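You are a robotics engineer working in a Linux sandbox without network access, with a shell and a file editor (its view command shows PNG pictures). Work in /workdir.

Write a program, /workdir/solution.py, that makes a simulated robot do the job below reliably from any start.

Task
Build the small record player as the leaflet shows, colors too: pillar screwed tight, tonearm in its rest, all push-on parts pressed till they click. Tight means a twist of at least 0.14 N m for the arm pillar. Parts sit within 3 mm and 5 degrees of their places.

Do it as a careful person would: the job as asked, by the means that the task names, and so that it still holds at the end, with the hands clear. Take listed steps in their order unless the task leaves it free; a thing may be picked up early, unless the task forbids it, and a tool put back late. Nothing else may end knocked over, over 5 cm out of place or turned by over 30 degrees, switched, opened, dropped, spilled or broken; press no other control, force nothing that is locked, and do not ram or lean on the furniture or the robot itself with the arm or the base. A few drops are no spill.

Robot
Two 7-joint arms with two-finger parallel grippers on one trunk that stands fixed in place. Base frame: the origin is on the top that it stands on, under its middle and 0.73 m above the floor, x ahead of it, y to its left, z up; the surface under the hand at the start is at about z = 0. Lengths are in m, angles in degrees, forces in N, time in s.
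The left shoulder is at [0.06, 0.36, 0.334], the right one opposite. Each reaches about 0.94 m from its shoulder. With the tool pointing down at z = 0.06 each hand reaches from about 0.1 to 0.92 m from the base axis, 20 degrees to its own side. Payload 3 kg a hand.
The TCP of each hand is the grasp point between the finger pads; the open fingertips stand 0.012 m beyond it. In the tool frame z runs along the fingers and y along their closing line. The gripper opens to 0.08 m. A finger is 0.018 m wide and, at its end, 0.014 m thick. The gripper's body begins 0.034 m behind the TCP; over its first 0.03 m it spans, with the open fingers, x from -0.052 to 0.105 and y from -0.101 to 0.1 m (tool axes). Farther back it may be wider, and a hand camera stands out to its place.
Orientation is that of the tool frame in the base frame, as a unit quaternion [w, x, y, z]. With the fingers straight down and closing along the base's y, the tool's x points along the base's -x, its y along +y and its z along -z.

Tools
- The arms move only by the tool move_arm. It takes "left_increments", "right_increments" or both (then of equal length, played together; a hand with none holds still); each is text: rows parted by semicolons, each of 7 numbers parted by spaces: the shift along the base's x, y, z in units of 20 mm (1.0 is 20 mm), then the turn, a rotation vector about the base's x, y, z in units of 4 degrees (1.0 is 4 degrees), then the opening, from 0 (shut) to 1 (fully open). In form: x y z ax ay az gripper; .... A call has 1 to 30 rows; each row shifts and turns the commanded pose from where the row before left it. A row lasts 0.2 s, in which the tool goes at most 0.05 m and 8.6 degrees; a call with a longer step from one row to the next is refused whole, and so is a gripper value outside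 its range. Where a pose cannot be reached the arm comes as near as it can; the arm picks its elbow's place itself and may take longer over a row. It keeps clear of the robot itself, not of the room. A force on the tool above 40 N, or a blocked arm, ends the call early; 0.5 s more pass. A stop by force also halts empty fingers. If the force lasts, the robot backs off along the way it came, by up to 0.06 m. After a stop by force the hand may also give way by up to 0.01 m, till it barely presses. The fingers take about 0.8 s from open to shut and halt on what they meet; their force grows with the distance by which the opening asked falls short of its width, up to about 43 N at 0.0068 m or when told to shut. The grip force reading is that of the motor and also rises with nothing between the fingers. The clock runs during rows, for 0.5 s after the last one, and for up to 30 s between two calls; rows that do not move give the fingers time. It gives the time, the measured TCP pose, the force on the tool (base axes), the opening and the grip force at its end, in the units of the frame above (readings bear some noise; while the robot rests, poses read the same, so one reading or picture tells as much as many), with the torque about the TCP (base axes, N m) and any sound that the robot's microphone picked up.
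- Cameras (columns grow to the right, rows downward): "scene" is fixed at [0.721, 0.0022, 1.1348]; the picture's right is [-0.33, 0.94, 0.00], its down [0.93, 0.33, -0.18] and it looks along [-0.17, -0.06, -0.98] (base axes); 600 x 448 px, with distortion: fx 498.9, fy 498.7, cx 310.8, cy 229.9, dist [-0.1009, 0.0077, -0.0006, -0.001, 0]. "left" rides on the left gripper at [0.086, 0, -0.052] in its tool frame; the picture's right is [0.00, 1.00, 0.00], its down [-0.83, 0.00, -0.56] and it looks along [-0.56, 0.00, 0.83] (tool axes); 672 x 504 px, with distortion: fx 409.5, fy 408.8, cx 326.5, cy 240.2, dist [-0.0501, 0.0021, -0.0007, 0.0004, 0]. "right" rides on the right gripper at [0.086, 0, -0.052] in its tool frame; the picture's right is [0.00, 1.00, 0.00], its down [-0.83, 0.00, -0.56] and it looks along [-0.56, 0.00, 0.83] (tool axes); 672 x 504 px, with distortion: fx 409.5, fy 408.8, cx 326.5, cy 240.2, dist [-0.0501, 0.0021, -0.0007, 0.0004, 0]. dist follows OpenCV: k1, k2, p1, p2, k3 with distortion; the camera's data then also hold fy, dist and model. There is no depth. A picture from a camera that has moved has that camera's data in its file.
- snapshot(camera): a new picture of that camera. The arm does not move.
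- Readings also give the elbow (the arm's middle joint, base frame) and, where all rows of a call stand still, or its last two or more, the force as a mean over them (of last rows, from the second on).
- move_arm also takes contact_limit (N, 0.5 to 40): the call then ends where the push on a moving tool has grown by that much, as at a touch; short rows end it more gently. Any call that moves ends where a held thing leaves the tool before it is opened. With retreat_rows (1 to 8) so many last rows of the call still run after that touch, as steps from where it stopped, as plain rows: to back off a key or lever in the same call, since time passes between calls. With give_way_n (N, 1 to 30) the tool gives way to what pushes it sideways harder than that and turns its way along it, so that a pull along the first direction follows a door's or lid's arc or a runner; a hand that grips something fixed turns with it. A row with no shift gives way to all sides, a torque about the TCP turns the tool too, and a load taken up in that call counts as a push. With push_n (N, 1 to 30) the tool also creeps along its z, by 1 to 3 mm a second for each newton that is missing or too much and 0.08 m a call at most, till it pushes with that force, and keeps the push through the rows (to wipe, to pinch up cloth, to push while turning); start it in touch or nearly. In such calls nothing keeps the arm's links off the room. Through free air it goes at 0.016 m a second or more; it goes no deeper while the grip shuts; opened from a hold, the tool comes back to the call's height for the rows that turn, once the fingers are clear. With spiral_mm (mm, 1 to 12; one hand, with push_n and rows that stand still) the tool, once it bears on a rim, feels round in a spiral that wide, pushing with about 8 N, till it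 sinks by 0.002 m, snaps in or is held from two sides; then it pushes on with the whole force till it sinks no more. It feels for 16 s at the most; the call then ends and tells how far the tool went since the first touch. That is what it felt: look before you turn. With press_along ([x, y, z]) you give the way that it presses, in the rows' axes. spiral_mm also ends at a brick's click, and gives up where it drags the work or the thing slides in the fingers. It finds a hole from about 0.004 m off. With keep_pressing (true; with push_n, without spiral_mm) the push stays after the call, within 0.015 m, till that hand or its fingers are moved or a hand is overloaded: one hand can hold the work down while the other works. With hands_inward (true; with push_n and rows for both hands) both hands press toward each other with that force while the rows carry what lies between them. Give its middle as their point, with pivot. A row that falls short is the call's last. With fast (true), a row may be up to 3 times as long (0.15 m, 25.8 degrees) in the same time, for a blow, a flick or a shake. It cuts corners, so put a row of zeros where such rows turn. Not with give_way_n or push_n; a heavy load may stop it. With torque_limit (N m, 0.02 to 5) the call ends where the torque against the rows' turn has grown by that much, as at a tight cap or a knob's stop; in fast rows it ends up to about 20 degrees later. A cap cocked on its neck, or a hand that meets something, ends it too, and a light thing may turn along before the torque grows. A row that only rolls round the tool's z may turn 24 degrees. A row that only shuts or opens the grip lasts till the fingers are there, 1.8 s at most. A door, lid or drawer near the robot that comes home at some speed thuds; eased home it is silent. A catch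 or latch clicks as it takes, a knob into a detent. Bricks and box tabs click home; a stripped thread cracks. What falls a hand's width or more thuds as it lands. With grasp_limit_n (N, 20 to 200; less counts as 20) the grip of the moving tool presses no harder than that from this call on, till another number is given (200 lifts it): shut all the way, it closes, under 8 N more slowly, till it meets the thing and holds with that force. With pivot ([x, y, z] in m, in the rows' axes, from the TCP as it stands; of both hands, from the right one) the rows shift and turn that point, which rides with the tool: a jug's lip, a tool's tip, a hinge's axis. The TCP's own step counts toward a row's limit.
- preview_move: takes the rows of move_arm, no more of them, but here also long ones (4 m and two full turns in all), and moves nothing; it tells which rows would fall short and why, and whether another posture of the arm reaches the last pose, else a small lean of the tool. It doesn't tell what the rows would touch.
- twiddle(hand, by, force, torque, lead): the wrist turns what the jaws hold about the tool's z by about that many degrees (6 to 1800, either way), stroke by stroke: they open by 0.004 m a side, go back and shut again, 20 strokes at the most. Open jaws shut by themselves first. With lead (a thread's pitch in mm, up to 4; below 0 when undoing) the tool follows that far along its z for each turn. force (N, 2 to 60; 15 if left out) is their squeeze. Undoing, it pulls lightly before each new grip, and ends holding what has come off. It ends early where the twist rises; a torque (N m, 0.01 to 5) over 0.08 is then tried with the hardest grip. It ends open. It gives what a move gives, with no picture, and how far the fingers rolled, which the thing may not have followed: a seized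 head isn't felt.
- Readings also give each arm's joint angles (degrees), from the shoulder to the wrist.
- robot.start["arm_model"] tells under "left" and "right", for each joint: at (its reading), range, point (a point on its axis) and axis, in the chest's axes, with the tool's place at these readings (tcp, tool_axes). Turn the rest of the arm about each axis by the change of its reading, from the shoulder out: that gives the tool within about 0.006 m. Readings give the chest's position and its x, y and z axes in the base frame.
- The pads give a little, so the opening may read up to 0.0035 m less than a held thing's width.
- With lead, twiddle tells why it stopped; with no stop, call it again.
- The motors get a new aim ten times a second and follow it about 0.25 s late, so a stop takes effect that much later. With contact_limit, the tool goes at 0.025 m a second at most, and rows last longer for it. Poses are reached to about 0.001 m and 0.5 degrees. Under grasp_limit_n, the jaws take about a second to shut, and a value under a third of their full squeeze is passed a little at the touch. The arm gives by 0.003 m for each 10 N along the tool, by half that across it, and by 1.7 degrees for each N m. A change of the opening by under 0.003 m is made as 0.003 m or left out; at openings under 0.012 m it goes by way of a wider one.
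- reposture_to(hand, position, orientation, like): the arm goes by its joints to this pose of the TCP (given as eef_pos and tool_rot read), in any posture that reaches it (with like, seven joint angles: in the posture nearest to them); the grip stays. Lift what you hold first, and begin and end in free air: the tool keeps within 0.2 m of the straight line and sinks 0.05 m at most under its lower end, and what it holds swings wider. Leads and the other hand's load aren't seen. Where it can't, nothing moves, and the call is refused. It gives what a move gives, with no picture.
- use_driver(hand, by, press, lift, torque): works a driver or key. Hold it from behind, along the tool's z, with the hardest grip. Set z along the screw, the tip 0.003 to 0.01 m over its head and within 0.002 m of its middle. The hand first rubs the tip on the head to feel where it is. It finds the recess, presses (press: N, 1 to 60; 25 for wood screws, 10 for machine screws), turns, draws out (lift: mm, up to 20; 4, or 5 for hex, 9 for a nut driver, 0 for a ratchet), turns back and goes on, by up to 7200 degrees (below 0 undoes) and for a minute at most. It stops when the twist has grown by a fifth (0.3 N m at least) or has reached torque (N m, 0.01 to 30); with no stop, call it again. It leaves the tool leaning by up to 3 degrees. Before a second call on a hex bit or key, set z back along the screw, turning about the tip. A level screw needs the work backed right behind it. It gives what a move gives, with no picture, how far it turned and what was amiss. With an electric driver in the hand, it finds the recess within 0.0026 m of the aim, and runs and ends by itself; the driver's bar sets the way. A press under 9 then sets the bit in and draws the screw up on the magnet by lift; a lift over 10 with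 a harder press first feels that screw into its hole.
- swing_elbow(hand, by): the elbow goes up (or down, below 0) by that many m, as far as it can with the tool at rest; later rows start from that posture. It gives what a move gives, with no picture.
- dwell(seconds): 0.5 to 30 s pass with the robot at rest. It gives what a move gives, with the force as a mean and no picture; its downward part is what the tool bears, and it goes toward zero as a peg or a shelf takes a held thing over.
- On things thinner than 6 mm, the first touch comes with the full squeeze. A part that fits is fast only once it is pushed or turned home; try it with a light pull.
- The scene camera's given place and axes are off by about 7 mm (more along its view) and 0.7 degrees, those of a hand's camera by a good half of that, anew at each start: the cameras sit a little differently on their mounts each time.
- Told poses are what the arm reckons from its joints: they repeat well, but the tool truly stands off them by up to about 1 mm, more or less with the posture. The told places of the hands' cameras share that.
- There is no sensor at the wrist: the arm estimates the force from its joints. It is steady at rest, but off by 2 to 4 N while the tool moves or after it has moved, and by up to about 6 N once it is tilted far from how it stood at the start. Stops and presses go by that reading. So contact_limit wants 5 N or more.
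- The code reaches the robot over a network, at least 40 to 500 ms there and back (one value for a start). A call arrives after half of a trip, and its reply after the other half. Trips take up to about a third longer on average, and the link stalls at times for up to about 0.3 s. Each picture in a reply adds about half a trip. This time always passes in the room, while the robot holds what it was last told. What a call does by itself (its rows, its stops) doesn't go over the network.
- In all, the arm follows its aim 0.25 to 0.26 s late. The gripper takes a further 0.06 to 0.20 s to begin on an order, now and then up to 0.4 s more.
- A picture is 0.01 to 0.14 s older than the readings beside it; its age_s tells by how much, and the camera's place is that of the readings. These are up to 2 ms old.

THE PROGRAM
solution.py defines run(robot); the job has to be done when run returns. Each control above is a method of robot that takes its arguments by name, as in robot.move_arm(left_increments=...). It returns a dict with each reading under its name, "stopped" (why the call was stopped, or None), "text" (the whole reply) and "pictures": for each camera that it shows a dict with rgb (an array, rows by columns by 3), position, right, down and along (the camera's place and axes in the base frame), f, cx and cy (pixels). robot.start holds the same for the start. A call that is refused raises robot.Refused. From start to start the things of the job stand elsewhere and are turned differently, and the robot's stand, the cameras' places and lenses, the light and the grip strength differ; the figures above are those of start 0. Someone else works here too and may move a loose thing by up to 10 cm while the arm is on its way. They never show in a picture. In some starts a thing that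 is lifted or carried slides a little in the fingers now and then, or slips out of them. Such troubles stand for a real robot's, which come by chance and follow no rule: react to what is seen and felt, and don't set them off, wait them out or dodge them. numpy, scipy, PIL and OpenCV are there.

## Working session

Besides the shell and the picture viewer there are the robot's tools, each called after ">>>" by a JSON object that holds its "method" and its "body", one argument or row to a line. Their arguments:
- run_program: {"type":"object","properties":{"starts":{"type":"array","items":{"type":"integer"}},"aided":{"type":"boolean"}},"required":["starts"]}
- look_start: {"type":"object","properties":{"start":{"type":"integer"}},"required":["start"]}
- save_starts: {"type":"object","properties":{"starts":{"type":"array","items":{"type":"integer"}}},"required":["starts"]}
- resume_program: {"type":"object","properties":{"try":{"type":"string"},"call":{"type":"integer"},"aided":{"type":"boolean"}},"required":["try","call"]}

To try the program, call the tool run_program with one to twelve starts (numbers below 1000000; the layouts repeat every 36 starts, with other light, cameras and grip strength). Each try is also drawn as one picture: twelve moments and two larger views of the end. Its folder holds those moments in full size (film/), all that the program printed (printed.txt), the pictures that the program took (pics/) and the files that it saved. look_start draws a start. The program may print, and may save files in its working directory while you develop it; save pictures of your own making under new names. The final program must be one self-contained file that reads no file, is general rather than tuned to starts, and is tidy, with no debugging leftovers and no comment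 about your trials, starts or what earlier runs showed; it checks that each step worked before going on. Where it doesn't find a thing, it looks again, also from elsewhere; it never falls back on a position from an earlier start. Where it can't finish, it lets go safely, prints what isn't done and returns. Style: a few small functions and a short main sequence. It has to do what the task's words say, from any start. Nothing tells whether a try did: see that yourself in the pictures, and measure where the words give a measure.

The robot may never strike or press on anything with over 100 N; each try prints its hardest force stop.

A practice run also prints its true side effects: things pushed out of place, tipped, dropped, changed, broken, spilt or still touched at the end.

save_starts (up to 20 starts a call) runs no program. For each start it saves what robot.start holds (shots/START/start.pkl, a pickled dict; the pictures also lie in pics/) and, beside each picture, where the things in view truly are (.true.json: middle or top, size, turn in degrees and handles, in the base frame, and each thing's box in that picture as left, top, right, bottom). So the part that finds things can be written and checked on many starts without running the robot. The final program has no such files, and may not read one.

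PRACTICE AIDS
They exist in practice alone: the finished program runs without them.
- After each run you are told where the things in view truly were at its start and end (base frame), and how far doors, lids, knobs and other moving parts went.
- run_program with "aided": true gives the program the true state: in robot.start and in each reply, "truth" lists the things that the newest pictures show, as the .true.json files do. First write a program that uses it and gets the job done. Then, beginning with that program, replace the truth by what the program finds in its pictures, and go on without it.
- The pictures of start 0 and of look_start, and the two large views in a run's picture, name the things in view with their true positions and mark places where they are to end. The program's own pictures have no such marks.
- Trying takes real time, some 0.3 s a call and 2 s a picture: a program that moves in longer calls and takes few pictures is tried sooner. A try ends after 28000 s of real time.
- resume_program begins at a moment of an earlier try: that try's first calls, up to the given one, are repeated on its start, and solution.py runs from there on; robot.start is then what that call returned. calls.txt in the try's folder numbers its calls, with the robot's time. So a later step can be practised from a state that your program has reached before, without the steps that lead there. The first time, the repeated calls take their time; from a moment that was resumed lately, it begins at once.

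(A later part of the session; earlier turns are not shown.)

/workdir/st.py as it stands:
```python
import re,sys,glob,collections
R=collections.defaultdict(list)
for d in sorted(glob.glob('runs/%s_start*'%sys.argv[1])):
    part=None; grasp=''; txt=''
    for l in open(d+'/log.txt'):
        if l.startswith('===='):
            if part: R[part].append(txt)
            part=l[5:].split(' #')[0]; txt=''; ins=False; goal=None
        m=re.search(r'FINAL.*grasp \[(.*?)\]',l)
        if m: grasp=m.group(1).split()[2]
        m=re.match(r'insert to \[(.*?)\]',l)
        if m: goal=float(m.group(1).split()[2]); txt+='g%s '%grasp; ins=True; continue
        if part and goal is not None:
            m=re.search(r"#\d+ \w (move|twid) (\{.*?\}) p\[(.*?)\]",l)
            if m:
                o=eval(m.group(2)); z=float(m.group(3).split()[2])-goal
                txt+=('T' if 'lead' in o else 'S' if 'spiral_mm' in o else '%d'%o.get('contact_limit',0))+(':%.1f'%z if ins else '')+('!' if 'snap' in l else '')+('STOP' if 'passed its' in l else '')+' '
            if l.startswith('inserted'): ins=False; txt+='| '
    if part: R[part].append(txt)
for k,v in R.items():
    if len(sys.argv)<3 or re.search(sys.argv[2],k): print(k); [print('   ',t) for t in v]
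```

>>> {"method": "run_program", "body": {
  "starts": [147,149,150,151,155,156,158,159,160,173],
  "aided": true
}}

```text
start 147: the program ran to its end; ended at 1280 s after 703 calls; force stops 1, the hardest at 41 N; side effects: none; picture: runs/016_start147/film.png
truly, at the start (base frame, m): idler wheel middle [0.699, -0.377, 0.014], turned -38.0 degrees; bearing bush middle [0.579, -0.263, 0.02], turned -168.0 degrees; player platter middle [0.439, -0.297, 0.031], turned 90.0 degrees; record weight middle [0.705, -0.159, 0.018], turned -90.0 degrees; kit tonearm middle [0.447, 0.222, 0.02], turned 90.0 degrees; speaker unit middle [0.503, 0.412, 0.018], turned 174.0 degrees; motor pulley middle [0.645, -0.188, 0.016], turned -65.0 degrees; idler cap middle [0.354, -0.15, 0.014], turned 25.0 degrees; arm pillar middle [0.655, 0.011, 0.023], turned 122.0 degrees; arm rest middle [0.33, 0.31, 0.009], turned 88.0 degrees; pivot cap middle [0.66, 0.223, 0.016], turned -64.0 degrees; speaker grille middle [0.527, 0.314, 0.018], turned -166.0 degrees; ribbed knob middle [0.565, 0.207, 0.019], turned -36.0 degrees; ribbed knob middle [0.332, 0.242, 0.01], turned -20.0 degrees; player plinth middle [0.516, 0.0, 0.058], turned 90.0 degrees; toy fish middle [0.553, -0.465, 0.013], turned 175.0 degrees
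truly, at the end (base frame, m): player platter middle [0.516, -0.072, 0.07], turned 97.0 degrees; record weight middle [0.516, -0.071, 0.101], turned -97.0 degrees; kit tonearm middle [0.504, 0.057, 0.085], turned 91.0 degrees; counterweight middle [0.429, 0.056, 0.088], turned -109.0 degrees; arm pillar middle [0.461, 0.056, 0.073], turned -43.0 degrees; arm rest middle [0.536, 0.056, 0.061], turned -90.0 degrees; pivot cap middle [0.461, 0.056, 0.098], turned -67.0 degrees; speaker grille middle [0.476, 0.125, 0.054], turned -172.0 degrees; ribbed knob middle [0.571, 0.097, 0.055], turned -35.0 degrees; ribbed knob middle [0.571, 0.143, 0.055], turned -26.0 degrees; address label middle [0.41, -0.51, 0.077], turned 90.0 degrees; red shorts middle [0.346, 0.579, 0.034], its own corners (two of the hem, then the upper outer ends) [[0.392, 0.569, 0.001], [0.383, 0.698, 0.001], [0.279, 0.697, 0.005], [0.253, 0.549, 0.002]], the middle of its top edge [0.326, 0.655, 0.001], 18% lying open; label feeder middle [0.384, -0.51, 0.04], turned 90.0 degrees; carton leaflet middle [0.191, -0.83, 0.135], turned 90.0 degrees; small brown carton right top flap middle [0.455, -0.71, 0.006], turned to -0.0 degrees (shut 90.0, open 0.0); small brown carton back top flap middle [0.451, -0.74, 0.013], turned to 0.0 degrees (shut 90.0, open 0.0)
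truly, parts that move: small brown carton right top flap turns from 90 (shut) to 0 (open) degrees: -0 at the start, -0 to -0 on the way, -0 at the end; small brown carton back top flap turns from 90 (shut) to 0 (open) degrees: 0 at the start, 0 to 0 on the way, 0 at the end

start 149: the program ran to its end; ended at 1545 s after 686 calls; force stops 0; side effects: none; picture: runs/016_start149/film.png
truly, at the start (base frame, m): idler wheel middle [0.691, -0.451, 0.014], turned 131.0 degrees; bearing bush middle [0.757, -0.308, 0.02], turned -30.0 degrees; player platter middle [0.489, -0.397, 0.031], turned 90.0 degrees; record weight middle [0.632, -0.383, 0.018], turned -179.0 degrees; kit tonearm middle [0.487, 0.116, 0.02], turned -102.0 degrees; counterweight middle [0.747, 0.264, 0.016], turned 33.0 degrees; speaker unit middle [0.67, 0.319, 0.021], turned -168.0 degrees; motor pulley middle [0.702, -0.331, 0.016], turned 178.0 degrees; idler cap middle [0.626, -0.445, 0.014], turned 107.0 degrees; arm pillar middle [0.706, 0.023, 0.023], turned 152.0 degrees; arm rest middle [0.38, 0.287, 0.008], turned -35.0 degrees; pivot cap middle [0.728, 0.151, 0.016], turned 21.0 degrees; speaker grille middle [0.544, 0.248, 0.018], turned -144.0 degrees; ribbed knob middle [0.689, 0.114, 0.019], turned 42.0 degrees; ribbed knob middle [0.56, 0.171, 0.019], turned 167.0 degrees; player plinth middle [0.566, -0.1, 0.058], turned 90.0 degrees
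truly, at the end (base frame, m): player platter middle [0.566, -0.172, 0.07], turned 90.0 degrees; record weight middle [0.566, -0.172, 0.101], turned -173.0 degrees; kit tonearm middle [0.554, -0.043, 0.085], turned 90.0 degrees; counterweight middle [0.479, -0.044, 0.088], turned 35.0 degrees; arm pillar middle [0.511, -0.044, 0.073], turned 51.0 degrees; arm rest middle [0.586, -0.044, 0.061], turned 90.0 degrees; pivot cap middle [0.511, -0.044, 0.098], turned 15.0 degrees; speaker grille middle [0.526, 0.025, 0.054], turned -141.0 degrees; ribbed knob middle [0.621, -0.003, 0.055], turned 44.0 degrees; ribbed knob middle [0.621, 0.043, 0.055], turned 167.0 degrees; address label middle [0.46, -0.61, 0.077], turned 90.0 degrees; label feeder middle [0.434, -0.61, 0.04], turned 90.0 degrees; red shorts middle [0.396, 0.479, 0.034], its own corners (two of the hem, then the upper outer ends) [[0.442, 0.469, 0.001], [0.433, 0.598, 0.001], [0.329, 0.597, 0.005], [0.303, 0.449, 0.002]], the middle of its top edge [0.376, 0.555, 0.001], 18% lying open; carton leaflet middle [0.241, -0.93, 0.135], turned 90.0 degrees; small brown carton right top flap middle [0.505, -0.81, 0.006], turned to -0.0 degrees (shut 90.0, open 0.0); treat box middle [0.602, -0.655, 0.018], turned 93.0 degrees
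truly, parts that move: small brown carton right top flap turns from 90 (shut) to 0 (open) degrees: -0 at the start, -0 to -0 on the way, -0 at the end

start 150: the program ran to its end; ended at 1440 s after 745 calls; force stops 0; side effects: none; picture: runs/016_start150/film.png
truly, at the start (base frame, m): idler wheel middle [0.719, -0.175, 0.014], turned -88.0 degrees; bearing bush middle [0.733, -0.091, 0.02], turned -150.0 degrees; player platter middle [0.459, -0.274, 0.031], turned 93.0 degrees; record weight middle [0.665, -0.306, 0.018], turned -117.0 degrees; kit tonearm middle [0.497, 0.272, 0.02], turned 90.0 degrees; counterweight middle [0.639, 0.443, 0.016], turned 14.0 degrees; speaker unit middle [0.575, 0.46, 0.019], turned 16.0 degrees; motor pulley middle [0.604, -0.168, 0.016], turned -119.0 degrees; idler cap middle [0.756, -0.05, 0.014], turned -41.0 degrees; arm pillar middle [0.717, 0.306, 0.023], turned 36.0 degrees; arm rest middle [0.652, 0.378, 0.017], turned -174.0 degrees; pivot cap middle [0.76, 0.434, 0.016], turned -157.0 degrees; ribbed knob middle [0.611, 0.25, 0.019], turned 160.0 degrees; ribbed knob middle [0.763, 0.31, 0.019], turned -164.0 degrees; player plinth middle [0.566, 0.05, 0.058], turned 90.0 degrees; brown project board middle [0.581, 0.05, 0.012], turned 90.0 degrees
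truly, at the end (base frame, m): player platter middle [0.565, -0.022, 0.07], turned 90.0 degrees; record weight middle [0.566, -0.022, 0.101], turned -99.0 degrees; kit tonearm middle [0.553, 0.105, 0.085], turned 89.0 degrees; counterweight middle [0.478, 0.107, 0.088], turned 11.0 degrees; arm pillar middle [0.511, 0.106, 0.073], turned -10.0 degrees; arm rest middle [0.586, 0.106, 0.061], turned -90.0 degrees; pivot cap middle [0.511, 0.106, 0.098], turned -161.0 degrees; speaker grille middle [0.526, 0.175, 0.054], turned -47.0 degrees; ribbed knob middle [0.621, 0.147, 0.055], turned 147.0 degrees; ribbed knob middle [0.621, 0.193, 0.055], turned -164.0 degrees; carton leaflet middle [0.241, -0.78, 0.135], turned 90.0 degrees; red shorts middle [0.396, 0.629, 0.034], its own corners (two of the hem, then the upper outer ends) [[0.442, 0.619, 0.001], [0.433, 0.748, 0.001], [0.329, 0.747, 0.005], [0.303, 0.599, 0.002]], the middle of its top edge [0.376, 0.705, 0.001], 18% lying open; address label middle [0.46, -0.46, 0.077], turned 90.0 degrees; label feeder middle [0.434, -0.46, 0.04], turned 90.0 degrees; small brown carton back top flap middle [0.501, -0.69, 0.013], turned to 0.0 degrees (shut 90.0, open 0.0); small brown carton back wall middle [0.59, -0.69, 0.013], turned to 178.0 degrees (shut 90.0, open 0.0)
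truly, parts that move: small brown carton back top flap turns from 90 (shut) to 0 (open) degrees: 0 at the start, 0 to 0 on the way, 0 at the end; small brown carton back wall turns from 90 (shut) to 0 (open) degrees: 178 at the start, 178 to 178 on the way, 178 at the end

start 151: the program ran to its end; ended at 1419 s after 748 calls; force stops 0; side effects: none; picture: runs/016_start151/film.png
truly, at the start (base frame, m): idler wheel middle [0.658, -0.29, 0.014], turned 90.0 degrees; bearing bush middle [0.366, -0.056, 0.02], turned 37.0 degrees; player platter middle [0.439, -0.297, 0.031], turned 90.0 degrees; record weight middle [0.646, -0.385, 0.018], turned -9.0 degrees; kit tonearm middle [0.447, 0.222, 0.02], turned 90.0 degrees; counterweight middle [0.694, 0.307, 0.016], turned -8.0 degrees; speaker unit middle [0.549, 0.48, 0.013], turned -176.0 degrees; motor pulley middle [0.567, -0.36, 0.016], turned -155.0 degrees; idler cap middle [0.652, -0.124, 0.014], turned -165.0 degrees; arm pillar middle [0.685, 0.115, 0.023], turned 162.0 degrees; arm rest middle [0.416, 0.398, 0.017], turned 147.0 degrees; pivot cap middle [0.666, 0.186, 0.016], turned 137.0 degrees; speaker grille middle [0.696, 0.383, 0.018], turned -179.0 degrees; ribbed knob middle [0.645, 0.084, 0.019], turned -115.0 degrees; ribbed knob middle [0.603, 0.261, 0.019], turned 175.0 degrees; player plinth middle [0.516, 0.0, 0.058], turned 90.0 degrees
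truly, at the end (base frame, m): player platter middle [0.515, -0.072, 0.07], turned 94.0 degrees; record weight middle [0.516, -0.072, 0.101], turned -7.0 degrees; kit tonearm middle [0.503, 0.057, 0.085], turned 91.0 degrees; counterweight middle [0.427, 0.056, 0.088], turned -26.0 degrees; arm pillar middle [0.46, 0.056, 0.073], turned 5.0 degrees; arm rest middle [0.535, 0.056, 0.061], turned -90.0 degrees; pivot cap middle [0.46, 0.056, 0.098], turned 138.0 degrees; speaker grille middle [0.475, 0.125, 0.054], turned -174.0 degrees; ribbed knob middle [0.57, 0.098, 0.055], turned -47.0 degrees; ribbed knob middle [0.57, 0.144, 0.055], turned 179.0 degrees; address label middle [0.41, -0.51, 0.077], turned 90.0 degrees; red shorts middle [0.346, 0.579, 0.034], its own corners (two of the hem, then the upper outer ends) [[0.392, 0.569, 0.001], [0.383, 0.698, 0.001], [0.279, 0.697, 0.005], [0.253, 0.549, 0.002]], the middle of its top edge [0.326, 0.655, 0.001], 18% lying open; label feeder middle [0.384, -0.51, 0.04], turned 90.0 degrees; carton leaflet middle [0.191, -0.83, 0.135], turned 90.0 degrees; small brown carton back top flap middle [0.451, -0.74, 0.013], turned to 0.0 degrees (shut 90.0, open 0.0); treat box middle [0.552, -0.555, 0.018], turned 93.0 degrees
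truly, parts that move: small brown carton back top flap turns from 90 (shut) to 0 (open) degrees: 0 at the start, 0 to 0 on the way, 0 at the end

start 155: the program ran to its end; ended at 1420 s after 716 calls; force stops 0; side effects: none; picture: runs/016_start155/film.png
truly, at the start (base frame, m): idler wheel middle [0.706, -0.18, 0.014], turned -35.0 degrees; bearing bush middle [0.666, -0.259, 0.02], turned 96.0 degrees; player platter middle [0.439, -0.297, 0.031], turned 90.0 degrees; record weight middle [0.593, -0.267, 0.018], turned -168.0 degrees; kit tonearm middle [0.447, 0.222, 0.02], turned 90.0 degrees; counterweight middle [0.627, 0.339, 0.016], turned 78.0 degrees; speaker unit middle [0.573, 0.441, 0.013], turned 126.0 degrees; motor pulley middle [0.693, -0.051, 0.016], turned -124.0 degrees; idler cap middle [0.671, -0.365, 0.014], turned 161.0 degrees; arm pillar middle [0.39, 0.274, 0.023], turned 127.0 degrees; arm rest middle [0.466, 0.393, 0.017], turned -86.0 degrees; pivot cap middle [0.703, 0.245, 0.016], turned 1.0 degrees; speaker grille middle [0.468, 0.314, 0.018], turned 0.0 degrees; ribbed knob middle [0.577, 0.225, 0.019], turned -87.0 degrees; ribbed knob middle [0.681, 0.157, 0.019], turned 167.0 degrees; red shorts middle [0.346, 0.579, 0.034], its own corners (two of the hem, then the upper outer ends) [[0.392, 0.569, 0.001], [0.383, 0.698, 0.001], [0.279, 0.697, 0.005], [0.253, 0.549, 0.002]], the middle of its top edge [0.326, 0.655, 0.001], 18% lying open
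truly, at the end (base frame, m): player platter middle [0.514, -0.073, 0.07], turned 84.0 degrees; record weight middle [0.515, -0.072, 0.101], turned -162.0 degrees; kit tonearm middle [0.502, 0.056, 0.085], turned 90.0 degrees; counterweight middle [0.427, 0.056, 0.088], turned 74.0 degrees; arm pillar middle [0.46, 0.056, 0.073], turned 98.0 degrees; arm rest middle [0.535, 0.056, 0.061], turned -90.0 degrees; pivot cap middle [0.46, 0.056, 0.098], turned -7.0 degrees; speaker grille middle [0.475, 0.125, 0.054], turned 58.0 degrees; ribbed knob middle [0.57, 0.097, 0.055], turned -88.0 degrees; ribbed knob middle [0.57, 0.143, 0.055], turned -179.0 degrees; address label middle [0.41, -0.51, 0.077], turned 90.0 degrees; red shorts middle [0.346, 0.579, 0.034], its own corners (two of the hem, then the upper outer ends) [[0.392, 0.569, 0.001], [0.383, 0.698, 0.001], [0.279, 0.697, 0.005], [0.253, 0.549, 0.002]], the middle of its top edge [0.326, 0.655, 0.001], 18% lying open; label feeder middle [0.384, -0.51, 0.04], turned 90.0 degrees; carton leaflet middle [0.191, -0.83, 0.135], turned 90.0 degrees; small brown carton right top flap middle [0.455, -0.71, 0.006], turned to -0.0 degrees (shut 90.0, open 0.0); small brown carton back top flap middle [0.451, -0.74, 0.013], turned to 0.0 degrees (shut 90.0, open 0.0)
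truly, parts that move: small brown carton right top flap turns from 90 (shut) to 0 (open) degrees: -0 at the start, -0 to -0 on the way, -0 at the end; small brown carton back top flap turns from 90 (shut) to 0 (open) degrees: 0 at the start, 0 to 0 on the way, 0 at the end

start 156: the program ran to its end; ended at 2516 s after 1144 calls; force stops 1, the hardest at 41 N; side effects: none; picture: runs/016_start156/film.png
truly, at the start (base frame, m): idler wheel middle [0.609, -0.36, 0.014], turned -89.0 degrees; bearing bush middle [0.56, -0.411, 0.016], turned 45.0 degrees; player platter middle [0.401, -0.33, 0.031], turned 93.0 degrees; record weight middle [0.59, -0.285, 0.018], turned 150.0 degrees; kit tonearm middle [0.447, 0.222, 0.02], turned 90.0 degrees; counterweight middle [0.592, 0.456, 0.007], turned 75.0 degrees; speaker unit middle [0.383, 0.444, 0.013], turned 7.0 degrees; motor pulley middle [0.704, -0.394, 0.016], turned -123.0 degrees; idler cap middle [0.711, 0.07, 0.014], turned 175.0 degrees; arm pillar middle [0.683, 0.193, 0.023], turned -82.0 degrees; arm rest middle [0.38, 0.412, 0.009], turned 0.0 degrees; pivot cap middle [0.694, 0.137, 0.016], turned -47.0 degrees; speaker grille middle [0.461, 0.301, 0.018], turned -124.0 degrees; ribbed knob middle [0.591, 0.22, 0.019], turned 90.0 degrees; ribbed knob middle [0.368, 0.051, 0.019], turned -173.0 degrees; player plinth middle [0.516, 0.0, 0.058], turned 90.0 degrees
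truly, at the end (base frame, m): player platter middle [0.512, -0.075, 0.07], turned 92.0 degrees; record weight middle [0.512, -0.075, 0.101], turned 148.0 degrees; kit tonearm middle [0.501, 0.054, 0.085], turned 90.0 degrees; counterweight middle [0.425, 0.053, 0.088], turned 74.0 degrees; arm pillar middle [0.458, 0.054, 0.073], turned 121.0 degrees; arm rest middle [0.533, 0.053, 0.061], turned 89.0 degrees; pivot cap middle [0.458, 0.054, 0.098], turned -58.0 degrees; speaker grille middle [0.474, 0.123, 0.054], turned -64.0 degrees; ribbed knob middle [0.568, 0.094, 0.055], turned 81.0 degrees; ribbed knob middle [0.569, 0.14, 0.055], turned 146.0 degrees; address label middle [0.41, -0.51, 0.077], turned 90.0 degrees; red shorts middle [0.348, 0.578, 0.032], its own corners (two of the hem, then the upper outer ends) [[0.392, 0.569, 0.001], [0.382, 0.699, 0.001], [0.278, 0.696, 0.006], [0.253, 0.549, 0.002]], the middle of its top edge [0.327, 0.655, 0.001], 18% lying open; label feeder middle [0.384, -0.51, 0.04], turned 90.0 degrees; carton leaflet middle [0.191, -0.83, 0.135], turned 90.0 degrees; small brown carton back top flap middle [0.451, -0.74, 0.013], turned to 0.0 degrees (shut 90.0, open 0.0); treat box middle [0.552, -0.555, 0.018], turned 93.0 degrees
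truly, parts that move: small brown carton back top flap turns from 90 (shut) to 0 (open) degrees: 0 at the start, 0 to 0 on the way, 0 at the end

start 158: the program ran to its end; ended at 1457 s after 710 calls; force stops 0; side effects: none; picture: runs/016_start158/film.png
truly, at the start (base frame, m): idler wheel middle [0.675, -0.066, 0.014], turned 20.0 degrees; bearing bush middle [0.593, -0.412, 0.016], turned 7.0 degrees; player platter middle [0.439, -0.297, 0.031], turned 90.0 degrees; record weight middle [0.625, -0.358, 0.018], turned -77.0 degrees; kit tonearm middle [0.425, 0.249, 0.02], turned 87.0 degrees; counterweight middle [0.505, 0.472, 0.007], turned 173.0 degrees; motor pulley middle [0.714, -0.272, 0.016], turned -53.0 degrees; idler cap middle [0.694, 0.083, 0.014], turned 131.0 degrees; arm pillar middle [0.687, 0.012, 0.023], turned 140.0 degrees; pivot cap middle [0.657, 0.119, 0.016], turned 179.0 degrees; speaker grille middle [0.459, 0.345, 0.018], turned 132.0 degrees; ribbed knob middle [0.653, 0.165, 0.019], turned -125.0 degrees; ribbed knob middle [0.709, 0.31, 0.019], turned 151.0 degrees; player plinth middle [0.516, 0.0, 0.058], turned 90.0 degrees; brown project board middle [0.531, 0.0, 0.012], turned 90.0 degrees; small record player leaflet middle [0.191, -0.01, 0.133], turned 90.0 degrees
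truly, at the end (base frame, m): player platter middle [0.516, -0.071, 0.07], turned 93.0 degrees; record weight middle [0.516, -0.072, 0.101], turned -67.0 degrees; kit tonearm middle [0.504, 0.056, 0.085], turned 91.0 degrees; counterweight middle [0.429, 0.055, 0.088], turned -145.0 degrees; arm pillar middle [0.461, 0.056, 0.073], turned -22.0 degrees; arm rest middle [0.536, 0.056, 0.061], turned -90.0 degrees; pivot cap middle [0.461, 0.056, 0.098], turned 175.0 degrees; speaker grille middle [0.476, 0.125, 0.054], turned 167.0 degrees; ribbed knob middle [0.571, 0.097, 0.055], turned -35.0 degrees; ribbed knob middle [0.571, 0.143, 0.055], turned 152.0 degrees; address label middle [0.41, -0.51, 0.077], turned 90.0 degrees; red shorts middle [0.346, 0.579, 0.034], its own corners (two of the hem, then the upper outer ends) [[0.392, 0.569, 0.001], [0.383, 0.698, 0.001], [0.279, 0.697, 0.005], [0.253, 0.549, 0.002]], the middle of its top edge [0.326, 0.655, 0.001], 18% lying open; label feeder middle [0.384, -0.51, 0.04], turned 90.0 degrees; carton leaflet middle [0.191, -0.83, 0.135], turned 90.0 degrees; small brown carton right top flap middle [0.455, -0.71, 0.006], turned to -0.0 degrees (shut 90.0, open 0.0); small brown carton back top flap middle [0.451, -0.74, 0.013], turned to 0.0 degrees (shut 90.0, open 0.0)
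truly, parts that move: small brown carton right top flap turns from 90 (shut) to 0 (open) degrees: -0 at the start, -0 to -0 on the way, -0 at the end; small brown carton back top flap turns from 90 (shut) to 0 (open) degrees: 0 at the start, 0 to 0 on the way, 0 at the end

start 159: the program ran to its end; ended at 1364 s after 682 calls; force stops 0; side effects: none; picture: runs/016_start159/film.png
truly, at the start (base frame, m): idler wheel middle [0.67, -0.149, 0.014], turned -113.0 degrees; bearing bush middle [0.643, 0.02, 0.02], turned -22.0 degrees; player platter middle [0.355, -0.282, 0.029], turned -100.0 degrees; record weight middle [0.559, -0.181, 0.018], turned -144.0 degrees; kit tonearm middle [0.428, 0.277, 0.02], turned -113.0 degrees; counterweight middle [0.558, 0.542, 0.007], turned 176.0 degrees; speaker unit middle [0.698, 0.381, 0.022], turned 110.0 degrees; motor pulley middle [0.677, -0.036, 0.016], turned 142.0 degrees; idler cap middle [0.615, -0.149, 0.014], turned 178.0 degrees; arm pillar middle [0.658, 0.087, 0.023], turned -157.0 degrees; arm rest middle [0.518, 0.349, 0.017], turned 113.0 degrees; pivot cap middle [0.663, 0.182, 0.016], turned -142.0 degrees; speaker grille middle [0.432, 0.431, 0.018], turned -24.0 degrees; ribbed knob middle [0.591, 0.27, 0.019], turned 90.0 degrees; ribbed knob middle [0.383, 0.193, 0.019], turned -172.0 degrees; player plinth middle [0.516, 0.05, 0.058], turned 90.0 degrees
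truly, at the end (base frame, m): player platter middle [0.516, -0.022, 0.07], turned -105.0 degrees; record weight middle [0.516, -0.022, 0.101], turned -141.0 degrees; kit tonearm middle [0.504, 0.107, 0.085], turned 91.0 degrees; counterweight middle [0.429, 0.106, 0.088], turned 175.0 degrees; arm pillar middle [0.461, 0.106, 0.073], turned 98.0 degrees; arm rest middle [0.536, 0.106, 0.061], turned -90.0 degrees; pivot cap middle [0.461, 0.106, 0.098], turned -147.0 degrees; speaker grille middle [0.476, 0.175, 0.054], turned -20.0 degrees; ribbed knob middle [0.571, 0.147, 0.055], turned 105.0 degrees; ribbed knob middle [0.571, 0.193, 0.055], turned -114.0 degrees; red shorts middle [0.346, 0.629, 0.034], its own corners (two of the hem, then the upper outer ends) [[0.392, 0.619, 0.001], [0.383, 0.748, 0.001], [0.279, 0.747, 0.005], [0.253, 0.599, 0.002]], the middle of its top edge [0.326, 0.705, 0.001], 18% lying open; address label middle [0.41, -0.46, 0.077], turned 90.0 degrees; carton leaflet middle [0.191, -0.78, 0.135], turned 90.0 degrees; label feeder middle [0.384, -0.46, 0.04], turned 90.0 degrees; small brown carton back top flap middle [0.451, -0.69, 0.013], turned to 0.0 degrees (shut 90.0, open 0.0); small brown carton right top flap middle [0.455, -0.66, 0.006], turned to -0.0 degrees (shut 90.0, open 0.0)
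truly, parts that move: small brown carton back top flap turns from 90 (shut) to 0 (open) degrees: 0 at the start, 0 to 0 on the way, 0 at the end; small brown carton right top flap turns from 90 (shut) to 0 (open) degrees: -0 at the start, -0 to -0 on the way, -0 at the end

start 160: the program ran to its end; ended at 1314 s after 696 calls; force stops 0; side effects: none; picture: runs/016_start160/film.png
truly, at the start (base frame, m): idler wheel middle [0.693, -0.275, 0.014], turned 179.0 degrees; bearing bush middle [0.663, -0.442, 0.02], turned -98.0 degrees; player platter middle [0.436, -0.437, 0.031], turned -92.0 degrees; record weight middle [0.568, -0.377, 0.018], turned -5.0 degrees; kit tonearm middle [0.459, 0.173, 0.02], turned 82.0 degrees; counterweight middle [0.673, 0.199, 0.016], turned -51.0 degrees; speaker unit middle [0.506, 0.309, 0.019], turned 164.0 degrees; idler cap middle [0.663, -0.496, 0.014], turned 132.0 degrees; arm pillar middle [0.698, 0.114, 0.023], turned 116.0 degrees; arm rest middle [0.562, 0.292, 0.017], turned 118.0 degrees; pivot cap middle [0.709, 0.268, 0.016], turned -149.0 degrees; speaker grille middle [0.543, 0.386, 0.009], turned -6.0 degrees; ribbed knob middle [0.572, 0.117, 0.019], turned -109.0 degrees; ribbed knob middle [0.706, -0.082, 0.019], turned 132.0 degrees; player plinth middle [0.516, -0.1, 0.058], turned 90.0 degrees; brown project board middle [0.531, -0.1, 0.012], turned 90.0 degrees
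truly, at the end (base frame, m): player platter middle [0.515, -0.173, 0.07], turned -85.0 degrees; record weight middle [0.515, -0.173, 0.101], turned -11.0 degrees; kit tonearm middle [0.503, -0.045, 0.085], turned 90.0 degrees; counterweight middle [0.428, -0.046, 0.088], turned -45.0 degrees; arm pillar middle [0.461, -0.045, 0.073], turned 42.0 degrees; arm rest middle [0.536, -0.045, 0.061], turned 90.0 degrees; pivot cap middle [0.461, -0.045, 0.098], turned -149.0 degrees; speaker grille middle [0.476, 0.024, 0.054], turned -7.0 degrees; ribbed knob middle [0.571, -0.004, 0.055], turned -112.0 degrees; ribbed knob middle [0.571, 0.042, 0.055], turned 144.0 degrees; address label middle [0.41, -0.61, 0.077], turned 90.0 degrees; label feeder middle [0.384, -0.61, 0.04], turned 90.0 degrees; red shorts middle [0.346, 0.479, 0.034], its own corners (two of the hem, then the upper outer ends) [[0.392, 0.469, 0.001], [0.383, 0.598, 0.001], [0.279, 0.597, 0.005], [0.253, 0.449, 0.002]], the middle of its top edge [0.326, 0.555, 0.001], 18% lying open; treat box middle [0.552, -0.655, 0.018], turned 93.0 degrees; toy fish middle [0.553, -0.565, 0.013], turned 175.0 degrees; small brown carton right top flap middle [0.455, -0.81, 0.006], turned to -0.0 degrees (shut 90.0, open 0.0)
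truly, parts that move: small brown carton right top flap turns from 90 (shut) to 0 (open) degrees: -0 at the start, -0 to -0 on the way, -0 at the end

start 173: the program ran to its end; ended at 1703 s after 758 calls; force stops 0; side effects: none; picture: runs/016_start173/film.png
truly, at the start (base frame, m): idler wheel middle [0.574, -0.16, 0.014], turned -71.0 degrees; bearing bush middle [0.714, 0.03, 0.02], turned -31.0 degrees; player platter middle [0.439, -0.247, 0.031], turned 90.0 degrees; record weight middle [0.577, -0.234, 0.018], turned -11.0 degrees; kit tonearm middle [0.421, 0.294, 0.02], turned -90.0 degrees; counterweight middle [0.572, 0.512, 0.007], turned -74.0 degrees; speaker unit middle [0.673, 0.535, 0.013], turned -173.0 degrees; motor pulley middle [0.697, -0.065, 0.016], turned -84.0 degrees; idler cap middle [0.715, -0.357, 0.009], turned -8.0 degrees; arm pillar middle [0.651, 0.092, 0.023], turned 136.0 degrees; arm rest middle [0.331, 0.359, 0.012], turned 82.0 degrees; pivot cap middle [0.676, 0.184, 0.016], turned 114.0 degrees; speaker grille middle [0.491, 0.429, 0.018], turned 103.0 degrees; ribbed knob middle [0.561, 0.281, 0.019], turned 178.0 degrees; ribbed knob middle [0.366, 0.165, 0.019], turned 48.0 degrees; player plinth middle [0.516, 0.05, 0.058], turned 90.0 degrees
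truly, at the end (base frame, m): player platter middle [0.515, -0.022, 0.07], turned 90.0 degrees; record weight middle [0.515, -0.022, 0.101], turned -6.0 degrees; kit tonearm middle [0.502, 0.106, 0.085], turned 90.0 degrees; counterweight middle [0.427, 0.106, 0.088], turned -75.0 degrees; arm pillar middle [0.46, 0.106, 0.073], turned 105.0 degrees; arm rest middle [0.535, 0.106, 0.061], turned -90.0 degrees; pivot cap middle [0.46, 0.106, 0.098], turned 110.0 degrees; speaker grille middle [0.475, 0.175, 0.054], turned 109.0 degrees; ribbed knob middle [0.57, 0.147, 0.055], turned 174.0 degrees; ribbed knob middle [0.57, 0.193, 0.055], turned 99.0 degrees; red shorts middle [0.346, 0.629, 0.034], its own corners (two of the hem, then the upper outer ends) [[0.392, 0.619, 0.001], [0.383, 0.748, 0.001], [0.279, 0.747, 0.005], [0.253, 0.599, 0.002]], the middle of its top edge [0.326, 0.705, 0.001], 18% lying open; address label middle [0.41, -0.46, 0.077], turned 90.0 degrees; carton leaflet middle [0.191, -0.78, 0.135], turned 90.0 degrees; label feeder middle [0.384, -0.46, 0.04], turned 90.0 degrees; small brown carton back top flap middle [0.451, -0.69, 0.013], turned to 0.0 degrees (shut 90.0, open 0.0); small brown carton right top flap middle [0.455, -0.66, 0.006], turned to -0.0 degrees (shut 90.0, open 0.0)
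truly, parts that move: small brown carton back top flap turns from 90 (shut) to 0 (open) degrees: 0 at the start, 0 to 0 on the way, 0 at the end; small brown carton right top flap turns from 90 (shut) to 0 (open) degrees: -0 at the start, -0 to -0 on the way, -0 at the end
```

```bash
cd /workdir && cp solution.py tmp/solution_016.py
for d in runs/016_start*; do echo "$d $(tail -1 $d/log.txt) $(cat $d/printed.txt | head -2)"; grep -h -E "PRINT|FAILED|REFUSED|POSTURE|passed its" $d/log.txt | sed -E 's/ +/ /g; s/; the commanded.*//' | cut -c1-200 | sort | uniq -c; done; python st.py 016 "pulley|cap|pillar"
```

```text
runs/016_start147 END wall 1760 cpu 108 calls 703 rss 358 
      1  #12 POSTURE asked [ 37.3 2.5 0.7 134.2 -0.1 21.2 -179.9] got [ 28.6 2.5 9.3 134.4 -0.9 21. -179.4]
      1  #222 POSTURE asked [ 2.5 -4.3 -0.7 133.4 0.3 50.9 22.8] got [ 10.4 -4.4 -8.6 133.5 -0.6 50.9 23.4]
      1  #224 POSTURE asked [ 10.5 3.1 -0.9 159. 0.2 17.9 89.9] got [ 4. 3. 5.4 159.2 -1.3 17.7 90.9]
      1  #230 POSTURE asked [ 8.6 3.2 0.9 159. -0.2 17.9 -179.9] got [ -1.6 3.3 10.7 159. -2. 17.8 -178.6]
      1  #290 POSTURE asked [ 9.5 4.6 0.7 161.6 -0.1 37.8 -179.9] got [ 1.3 4.7 8.5 161.6 -1.2 37.8 -179.3]
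      1  #473 POSTURE asked [ -5.2 -3.7 0.6 159.8 0.1 47.9 -180. ] got [ 1.5 -3.8 -6.3 159.8 -0.4 48. -179.7]
      1  #585 POSTURE asked [ 22.6 -2. 0.6 166.3 0. 27.7 -180. ] got [ 14.6 -2. 8.7 166.2 1.4 27.9 -181.1]
      1  #597 POSTURE asked [ 12.2 4.5 -1.3 123.7 -0.2 51.6 -37.5] got [ 4. 4.5 6.9 123.8 -1. 51.5 -36.7]
      1  #612 r move {'contact_limit': 35} p[570.7 144.8 64.9] w22.8 F[-0.5 -0.9 0.3] Tz-0.09 heard: snap / stopped in row 15 (right hand): the force on the tool passed its limit at 41 N (the readings are fro
      1  REFUSED reposture_to [320.4 379. 79.6] it found no way there; nothing moved
runs/016_start149 END wall 2091 cpu 127 calls 686 rss 360 
      1  #12 POSTURE asked [ 26.8 -0.2 0.6 137.7 -0. 20.5 -180. ] got [ 18.6 -0.2 8.8 137.6 0.3 20.6 -180.5]
      1  #14 POSTURE asked [ -9. 0.4 0.8 134.4 -0. 45.1 -180. ] got [ 0.4 0.5 -8.4 134.3 0.3 45.3 -179.9]
      1  #16 POSTURE asked [ -8.8 0.4 0.6 134.5 -0. 45.1 -90. ] got [ 0.3 0.5 -8.6 134.3 0.4 45.2 -90.3]
      1  #18 POSTURE asked [ -7.6 0.4 -0.6 134.5 0. 45.1 -0. ] got [ 0.4 0.4 -8.6 134.6 0.1 44.7 0. ]
      1  #20 POSTURE asked [ -7.4 0.4 -0.8 134.5 0. 45.1 90. ] got [ 0.4 0.4 -8.6 134.6 -0.1 44.9 90.2]
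      1  #225 POSTURE asked [ 22.3 6.8 0.7 141.1 -0.1 32.1 -89.9] got [ 16. 6.9 6.8 141.1 -1.3 32. -89.2]
      1  #326 POSTURE asked [ 19.2 3.5 0.9 154.6 -0.1 21.9 -179.9] got [ 10.2 3.5 9.6 154.6 -1.8 22.1 -178.8]
runs/016_start150 END wall 2038 cpu 147 calls 745 rss 363 
      1  #101 POSTURE asked [ 4.3 -4.7 0.7 140.7 0.1 44. -180.1] got [ 11.9 -4.8 -6.7 140.7 -0.9 44. -179.4]
      1  #123 POSTURE asked [ 2.9 -4.9 -0.6 141. -0.1 44. 0.1] got [ -4.7 -5. 7. 141. 0.6 44. -0.4]
      1  #14 POSTURE asked [ 8. 1.5 0.8 133.1 -0. 45.4 -180. ] got [ 16.1 1.5 -7.2 133.1 0.2 45.5 -180.3]
      1  #16 POSTURE asked [ 8.2 1.5 0.6 133.1 -0. 45.4 -90. ] got [ 16.4 1.6 -7.6 133. 0.1 45.6 -90.4]
      1  #18 POSTURE asked [ 9.4 1.5 -0.6 133.1 0. 45.4 -0. ] got [ 16.7 1.5 -7.9 133.2 0.4 45.4 -0.3]
      1  #20 POSTURE asked [ 9.6 1.5 -0.8 133.1 0. 45.4 90. ] got [ 17.1 1.4 -8.3 133.1 0. 45.5 89.9]
      1  #293 POSTURE asked [ 13.3 -1.4 -1.1 155. -0.1 26.4 90. ] got [ 19.8 -1.7 -7.7 155.2 -0.8 26.4 90.5]
      1  #361 POSTURE asked [ -7.1 -4.3 2. 130.9 -1.2 53.4 -111.2] got [ 1.2 -4.2 -6.1 130.9 -1.8 53.4 -110.6]
      1  #99 POSTURE asked [ 37.5 5.4 0.9 130.5 -0.2 22.1 -179.9] got [ 29.9 5.3 8.4 130.6 -1.6 22. -179. ]
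      1 PRINT Trying again: the motor pulley is not where it was
runs/016_start151 END wall 2030 cpu 170 calls 748 rss 365 
      1  #154 POSTURE asked [ 34.6 6.4 0.9 129.1 -0.2 22.5 -179.8] got [ 28.3 6.4 7.2 129.1 -1.5 22.5 -179.1]
      1  #156 POSTURE asked [ 1.7 -1.2 0.8 136.5 0. 44.7 -180. ] got [ 9.9 -1.2 -7.5 136.4 -0.2 44.8 -179.8]
      1  #158 POSTURE asked [ 1.9 -1.2 0.6 136.5 0. 44.7 -90. ] got [ 8.5 -1.2 -6. 136.4 0. 45. -90.1]
      1  #299 POSTURE asked [ 8.7 3.2 0.8 159. -0.1 17.9 -89.9] got [ 0.1 3.3 9.1 159. -1.7 17.7 -88.9]
      1  #421 POSTURE asked [ 7.6 -4.3 -0.8 167.2 -0. 17.3 -8.1] got [ 14.1 -4.5 -7.9 167. -1.8 17.8 -6.9]
      1  #560 POSTURE asked [ 38.6 7.6 1. 142.2 -0.3 30.2 -179.8] got [ 32.1 7.7 7.3 142.2 -1.9 30.2 -178.7]
      1 PRINT Trying again: the right arm did not get where it was sent: stopped (right hand): the held thing left the tool
runs/016_start155 END wall 1985 cpu 120 calls 716 rss 350 
      1  #114 POSTURE asked [ -7.2 -0.5 0.5 129. -0.5 51.6 -111.6] got [ -1.1 -0.6 -5.6 129.1 -0.4 51.4 -111.8]
      1  #12 POSTURE asked [ 37.8 2. 0.7 134.9 -0.1 21.1 -180. ] got [ 30.6 2. 7.9 135. -0.7 20.8 -179.8]
      1  #228 POSTURE asked [ 8.4 3. 0.8 159. -0.1 18. -89.9] got [ -0.7 3.2 9.6 158.9 -1. 18.1 -89.4]
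      1  #374 POSTURE asked [ 13.8 2.2 0.9 166.2 -0.2 11.6 -179.9] got [ 5.3 2.2 9. 166.3 -1.7 11.3 -178.7]
      1  REFUSED reposture_to [541.4 306.3 93.7] it found no way there; nothing moved
      1  REFUSED reposture_to [604.4 39.6 102.3] it found no way there; nothing moved
      1 PRINT Trying again: the tonearm is not where it was
runs/016_start156 END wall 3130 cpu 345 calls 1144 rss 364 
      1  #1039 POSTURE asked [ 44.1 3.3 0.8 149.6 -0.1 27.1 -89.9] got [ 37.5 3.3 7.4 149.5 -0.8 27.4 -89.4]
      1  #12 POSTURE asked [ 37.5 2.4 0.7 134.3 -0.1 21.3 -180. ] got [ 30.7 2.5 7.6 134.4 -0.7 21. -179.4]
      1  #138 POSTURE asked [ 41.6 4.6 0.8 131.5 -0.2 22. -179.9] got [ 34. 4.7 8.4 131.3 -0.8 22.1 -179.5]
      1  #240 r move {'contact_limit': 35} p[ 459.9 -100.2 59.8] w13.4 F[-2.6 0. 1.3] Tz-0.05 heard: snap / stopped in row 9 (right hand): the force on the tool passed its limit at 41 N (the readings are from
      1  #335 POSTURE asked [ 4.3 -1.7 0.7 166.2 0.1 15.5 -90.1] got [ 11.3 -1.6 -6.3 166.2 -0.2 15.5 -89.7]
      1  #337 POSTURE asked [ 4.4 -1.7 0.7 166.2 0.1 15.5 -180.1] got [ 14.3 -1.6 -9.3 166.2 -0.7 15.5 -179.4]
      1  #340 POSTURE asked [ 6.2 -4.3 -1.2 166.4 -0.4 17.9 64.9] got [ -1.3 -4.3 7. 166.4 1.3 17.9 63.8]
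      1  #475 POSTURE asked [ 37.7 1.4 0.7 135.6 -0. 21. -180. ] got [ 27.3 1.5 11. 135.5 -0.2 20.8 -180. ]
      1  #584 POSTURE asked [ 7.3 -5.7 -0.6 167.1 -0.2 18.6 90.1] got [ 1. -5.7 6.2 167.3 1.8 18.2 88.8]
      1  #676 POSTURE asked [ 19.1 7.5 0.6 154. -0.2 18.5 -179.8] got [ 13. 7.5 6.1 154.1 -2.7 18.5 -178. ]
      1  #853 POSTURE asked [ 32.6 2.4 0.7 134.4 -0.1 21.3 -180. ] got [ 25.5 2.4 7.8 134.4 -0.9 20.9 -179.4]
      1  #855 POSTURE asked [ -2.2 -2.8 0.7 138.4 0.1 44.4 -180. ] got [ 7.1 -2.8 -8.6 138.5 -0.2 44.2 -180. ]
      1  #857 POSTURE asked [ -2. -2.8 0.6 138.3 0. 44.4 -90. ] got [ 4.6 -2.8 -6. 138.5 -0.4 44.2 -89.8]
      1  #879 POSTURE asked [ 9.3 -2. -0.7 137.4 -0. 44.6 90. ] got [ 2.9 -2. 5.6 137.5 -0.1 44.5 90.1]
      1  #945 POSTURE asked [ 40.5 0.7 0.6 136.5 -0. 20.8 -180. ] got [ 31.5 0.8 9.7 136.3 0.1 21.1 -180.2]
      1  #957 POSTURE asked [ 38.1 8.5 1. 125.5 -0.2 46. -179.9] got [ 32.1 8.6 7.2 125.4 -1.8 46.2 -178.8]
      1 PRINT Trying again: the arm rest is not where it was
      2 PRINT Trying again: the fingers did not get the arm rest
      6 PRINT Trying again: the fingers did not get the speaker
      1 PRINT Trying again: the right arm did not get where it was sent: stopped in row 5 (right hand): the held thing left the tool
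runs/016_start158 END wall 1998 cpu 119 calls 710 rss 361 
      1  #12 POSTURE asked [ 37.7 2.6 0.7 134.1 -0.1 21.3 -180. ] got [ 30.6 2.6 7.7 134.2 -0.9 21.2 -179.4]
      1  #200 POSTURE asked [ -9.6 6.8 -0.4 119.5 -0.9 53.6 -111.3] got [ -16. 6.7 6.2 119.7 -1.9 53.4 -110.6]
      1  #245 POSTURE asked [ 8.7 3.2 0.8 158.9 -0.1 17.9 -89.9] got [ -1.2 3.4 10.3 158.7 -2.4 18.1 -88.2]
      1  #308 POSTURE asked [ 12. 4.1 1. 166.6 -0.4 9.4 -179.7] got [ 5. 4.1 7.3 166.5 -3.1 9.5 -177.9]
      1  #312 POSTURE asked [ 14. 4.1 -0.9 166.5 0.4 9.4 -0.3] got [ 20.6 4.2 -6.8 166.6 2.1 9. -1.3]
      1  #451 POSTURE asked [ 17.7 3.8 -0.7 159.4 0.2 16.7 89.9] got [ 23.7 3.9 -6.3 159.5 1.8 16.4 88.5]
      1  #519 POSTURE asked [ 38.8 7.9 0.7 141.7 -0.2 30.5 -89.9] got [ 32.3 8.1 7. 141.5 -2.1 30.8 -88.4]
      1  #556 POSTURE asked [ 36.1 9.7 1.1 136.8 -0.3 33.5 -179.8] got [ 30.1 9.9 6.9 136.7 -2.2 33.4 -178.5]
      1  #558 POSTURE asked [ -2. -1.5 -1. 167.2 -0.1 26.3 90. ] got [ 12. -1.5 -15.4 167.1 -0.6 26.5 90.2]
      1  #701 POSTURE asked [ 28.5 6.5 1. 141.7 -0.2 31.8 -179.8] got [ 21.6 6.6 7.7 141.7 -1.4 31.7 -179. ]
runs/016_start159 END wall 1886 cpu 100 calls 682 rss 360 
      1  #12 POSTURE asked [ 41.2 9. 1. 125.5 -0.4 23.5 -179.7] got [ 34.9 9. 7.3 125.6 -2.6 23.3 -178.1]
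      1  #14 POSTURE asked [ 10.2 -5. 0.7 141.1 0.1 43.9 -180.1] got [ 16.8 -4.8 -5.9 140.8 -0.8 44.2 -179.4]
      1  #20 POSTURE asked [ 11.5 -5. -0.7 141.1 -0.1 43.9 90.1] got [ 3.9 -5. 7. 141. 0.8 44.2 89.4]
      1  #216 POSTURE asked [ 14.1 -3.7 0.9 165.1 0.1 30.7 -90.1] got [ 21.1 -3.8 -6.4 165. -1.1 30.7 -89.1]
      1  #432 POSTURE asked [ 13.3 3.7 -0.8 160.1 0.2 16.3 -0.1] got [ 5.5 3.6 6.6 160.1 -1.8 16.2 1.4]
      1  #436 POSTURE asked [ 11.5 3.7 0.9 160.1 -0.2 16.3 -179.9] got [ 5.2 3.7 6.9 160.2 -1.5 16. -179.1]
      1  #48 POSTURE asked [ -6.3 4.8 -0.7 122.1 0.7 53. 22.6] got [ 0.2 4.7 -7.3 122.2 1.4 53. 22.3]
      1  #488 POSTURE asked [ 33.6 3.9 0.9 147.6 -0.1 28.5 -179.9] got [ 23.5 3.9 10.9 147.7 -1.7 28.3 -178.7]
      1  #490 POSTURE asked [ 33.8 3.8 0.7 147.6 -0.1 28.5 -89.9] got [ 27.1 3.9 7.3 147.6 -1.3 28.6 -89.1]
      1  #526 POSTURE asked [ 32.9 5.9 -0.7 142.6 0.1 31.5 -0.1] got [ 26.7 5.9 5.4 142.6 -0.9 31.6 0.5]
      1  #576 POSTURE asked [ 28.1 1.8 -0.9 162.5 0.1 15.7 89.9] got [ 34.6 1.7 -7.1 162.5 0.9 15.7 89.5]
      1  #579 POSTURE asked [ 26. 3.1 1.2 162.4 -0.3 14.5 -166.8] got [ 16.8 3.2 9.9 162.2 -2.6 14.7 -164.8]
      1  #656 POSTURE asked [ -9.8 -3.1 -1.2 160.2 -0.2 22.9 60.3] got [-17.3 -3.2 6.5 160.3 0.3 22.7 60. ]
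      1  #673 POSTURE asked [ 22.9 3.5 0.9 146.1 -0.1 30.4 -179.9] got [ 16.1 3.5 7.6 146.1 -1.2 30.3 -179.1]
      1  REFUSED reposture_to [403.9 364.9 89. ] it found no way there; nothing moved
runs/016_start160 END wall 2033 cpu 115 calls 696 rss 358 
      1  #10 POSTURE asked [ 30.1 4.1 0.6 131.4 -0.1 44.5 -90. ] got [ 23.9 4.2 6.9 131.2 -0.9 44.7 -89.3]
      1  #173 POSTURE asked [ 26.5 2.3 -0.9 149.7 0.1 28.1 90. ] got [ 34.8 2.3 -9. 149.7 0.9 27.8 89.2]
      1  #204 POSTURE asked [ 24.6 7.2 1. 149.6 -0.3 23.1 -179.7] got [ 18.2 7.3 7. 149.6 -2. 23.1 -178.8]
      1  #217 POSTURE asked [-12.3 3.1 0.8 159.1 -0.1 17.8 -89.9] got [-18.4 3.3 6.9 159. -0.9 17.9 -89.4]
      1  #309 POSTURE asked [ 23.3 -2.4 -0.7 162.6 -0.1 19.7 0.1] got [ 15.3 -2.4 7.7 162.5 0.6 19.8 0. ]
      1  #311 POSTURE asked [ 23.3 -2.4 -0.7 162.7 -0.1 19.7 90.1] got [ 11.3 -2.4 11.8 162.7 1.4 19.5 89.1]
      1  #314 POSTURE asked [ 21.8 -1.1 0.9 162.6 -0.5 18.5 -69.4] got [ 15.9 -1.1 7. 162.6 0.1 18.5 -69.8]
      1  #38 POSTURE asked [ 16.1 -5.7 -0.7 141.8 -0.1 43.9 90.1] got [ 9.1 -5.5 6.4 141.5 0.7 44.2 89.6]
      1  #416 POSTURE asked [ 9.8 5.4 -2.2 120.5 -7.8 60.2 -42.9] got [ 1.6 5.4 6. 120.5 -8.6 60.4 -42.5]
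      1  #76 POSTURE asked [ 9.2 3.5 0.8 161.4 -0.2 15. -89.9] got [ 17.4 3.8 -6.9 161.3 2.4 15. -91.8]
runs/016_start173 END wall 2196 cpu 146 calls 758 rss 355 
      1  #12 POSTURE asked [ 40.7 7.7 1. 127.3 -0.3 23. -179.8] got [ 34.4 7.9 7.3 127.2 -2.3 23.1 -178.3]
      1  #14 POSTURE asked [ 9. -5.7 0.7 141.8 0.1 43.9 -180.1] got [ 16.2 -5.7 -6.6 141.9 -0.9 43.7 -179.6]
      1  #24 POSTURE asked [ 33.3 9.2 1. 124.6 -0.2 46.3 -179.9] got [ 27.5 9.4 7. 124.3 -1.9 46.6 -178.7]
      1  #249 POSTURE asked [ 17.4 4.3 -0.8 157.1 0.2 18.6 -0.1] got [ 24.1 4.5 -7.2 157.1 1.5 18.3 -0.9]
      1  #32 POSTURE asked [ -2.9 -6.7 0.6 142.9 0.1 43.7 -180.1] got [ 3.3 -6.5 -5.5 142.7 -1. 44.2 -179.1]
      1  #507 POSTURE asked [ 33.9 3.7 0.9 147.8 -0.1 28.5 -179.9] got [ 27.6 3.8 7.1 147.7 -0.6 28.6 -179.6]
      1  #603 POSTURE asked [ 16.8 18.9 1. 130.2 -0.3 30.4 -117.4] got [ 55. 3.1 -23.5 159.3 3. 17.6 -151.9]
      1  #619 POSTURE asked [ 41.7 4.7 0.8 131.4 -0.2 21.9 -179.9] got [ 34.9 4.8 7.6 131.4 -0.8 21.7 -179.6]
      1  #656 POSTURE asked [ 32.7 -2. -0.7 161.7 -0.1 20.2 90. ] got [ 25.9 -2. 6.2 161.7 0.8 20.4 89.4]
      1  #72 POSTURE asked [ -1.4 -3.2 -0.6 132.2 0.4 51. 22.9] got [ 5.6 -3.3 -7.6 132.3 0. 51. 23.1]
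      1  #753 POSTURE asked [ 24.8 3.4 -0.7 146.3 0.1 30.3 -0.1] got [ 31. 3.5 -6.9 146.2 1. 30.3 -0.8]
      1 PRINT Trying again: the left arm did not get where it was sent: stopped (left hand): the held thing left the tool
      1 PRINT Trying again: the motor pulley is not where it was
motor pulley
    g16.9 7:0.9 16:-0.4! | 
    g16.9 7:0.9 16:-1.0 26:-2.2! | 
    g18.4 7:1.2 16:0.8 26:-0.6! | 
    g19.9 7:0.4 16:-0.1 26:-3.7! | 
    g16.9 7:11.6 S:0.2 16:0.2 26:-1.8 35:-2.8! | 
    g18.4 7:0.8 16:0.8 26:-1.9 35:-3.1!STOP | 
    g16.9 7:1.2 16:1.3 26:-2.4! | 
    g16.9 7:1.1 16:0.1! | 
    g16.9 7:0.6 16:-0.6! | 
    g16.9 7:0.8 16:0.8 26:-1.8! | 
idler cap
    g17. 7:1.3 16:1.3 26:-0.9! | 
    g17. 7:1.6 16:0.3! | 
    g15.5 7:1.6 16:1.6 26:0.6! | 
    g15.5 7:1.2 16:0.1! | 
    g17. 7:1.7 16:0.7! | 
    g15.5 7:1.4 16:1.5 26:-1.4! | 
    g17. 7:1.8 16:0.6! | 
    g15.5 7:1.5 16:0.3! | 
    g15.5 7:2.0 16:1.9 26:0.7! | 
    g15.5 7:1.9 16:1.7 26:0.6! | 
arm pillar
    g25.9 7:11.6 S:4.7 T:2.0 | 
    g27.4 7:4.7 T:-0.2 | 
    g25.9 7:4.7 T:0.1 | 
    g25.9 7:4.7 T:4.3 T:3.8 | 
    g25.9 7:4.8 T:1.4 | 
    g25.9 7:4.9 T:2.4 | 
    g25.9 7:4.3 T:1.5 T:0.8 | 
    g27.4 7:4.7 T:-2.1 | 
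    g25.9 7:5.0 T:1.0 T:0.3 | 
    g25.9 7:5.8 T:1.0 | 
pivot cap
    g16.6 7:0.4 16:0.3 26:-1.0! | 
    g16.6 7:-0.1 16:-0.4 26:-4.2! | 
    g16.6 7:0.2 16:0.2 26:-0.9! | 
    g16.6 7:4.3 S:0.1 16:-1.2! | 
    g16.6 7:0.5 16:-0.9 26:-2.4! | 
    g16.6 7:0.5 16:0.4 26:-2.1 | 7 16 26! 
    g16.6 7:0.1 16:0.1 26:-1.7! | 
    g16.6 7:0.8 16:0.5 26:-0.8! | 
    g16.6 7:7.3 S:0.5 16:0.6 26:-0.8! | 
    g16.6 7:-0.1 16:-0.1 26:-1.2! | 
```

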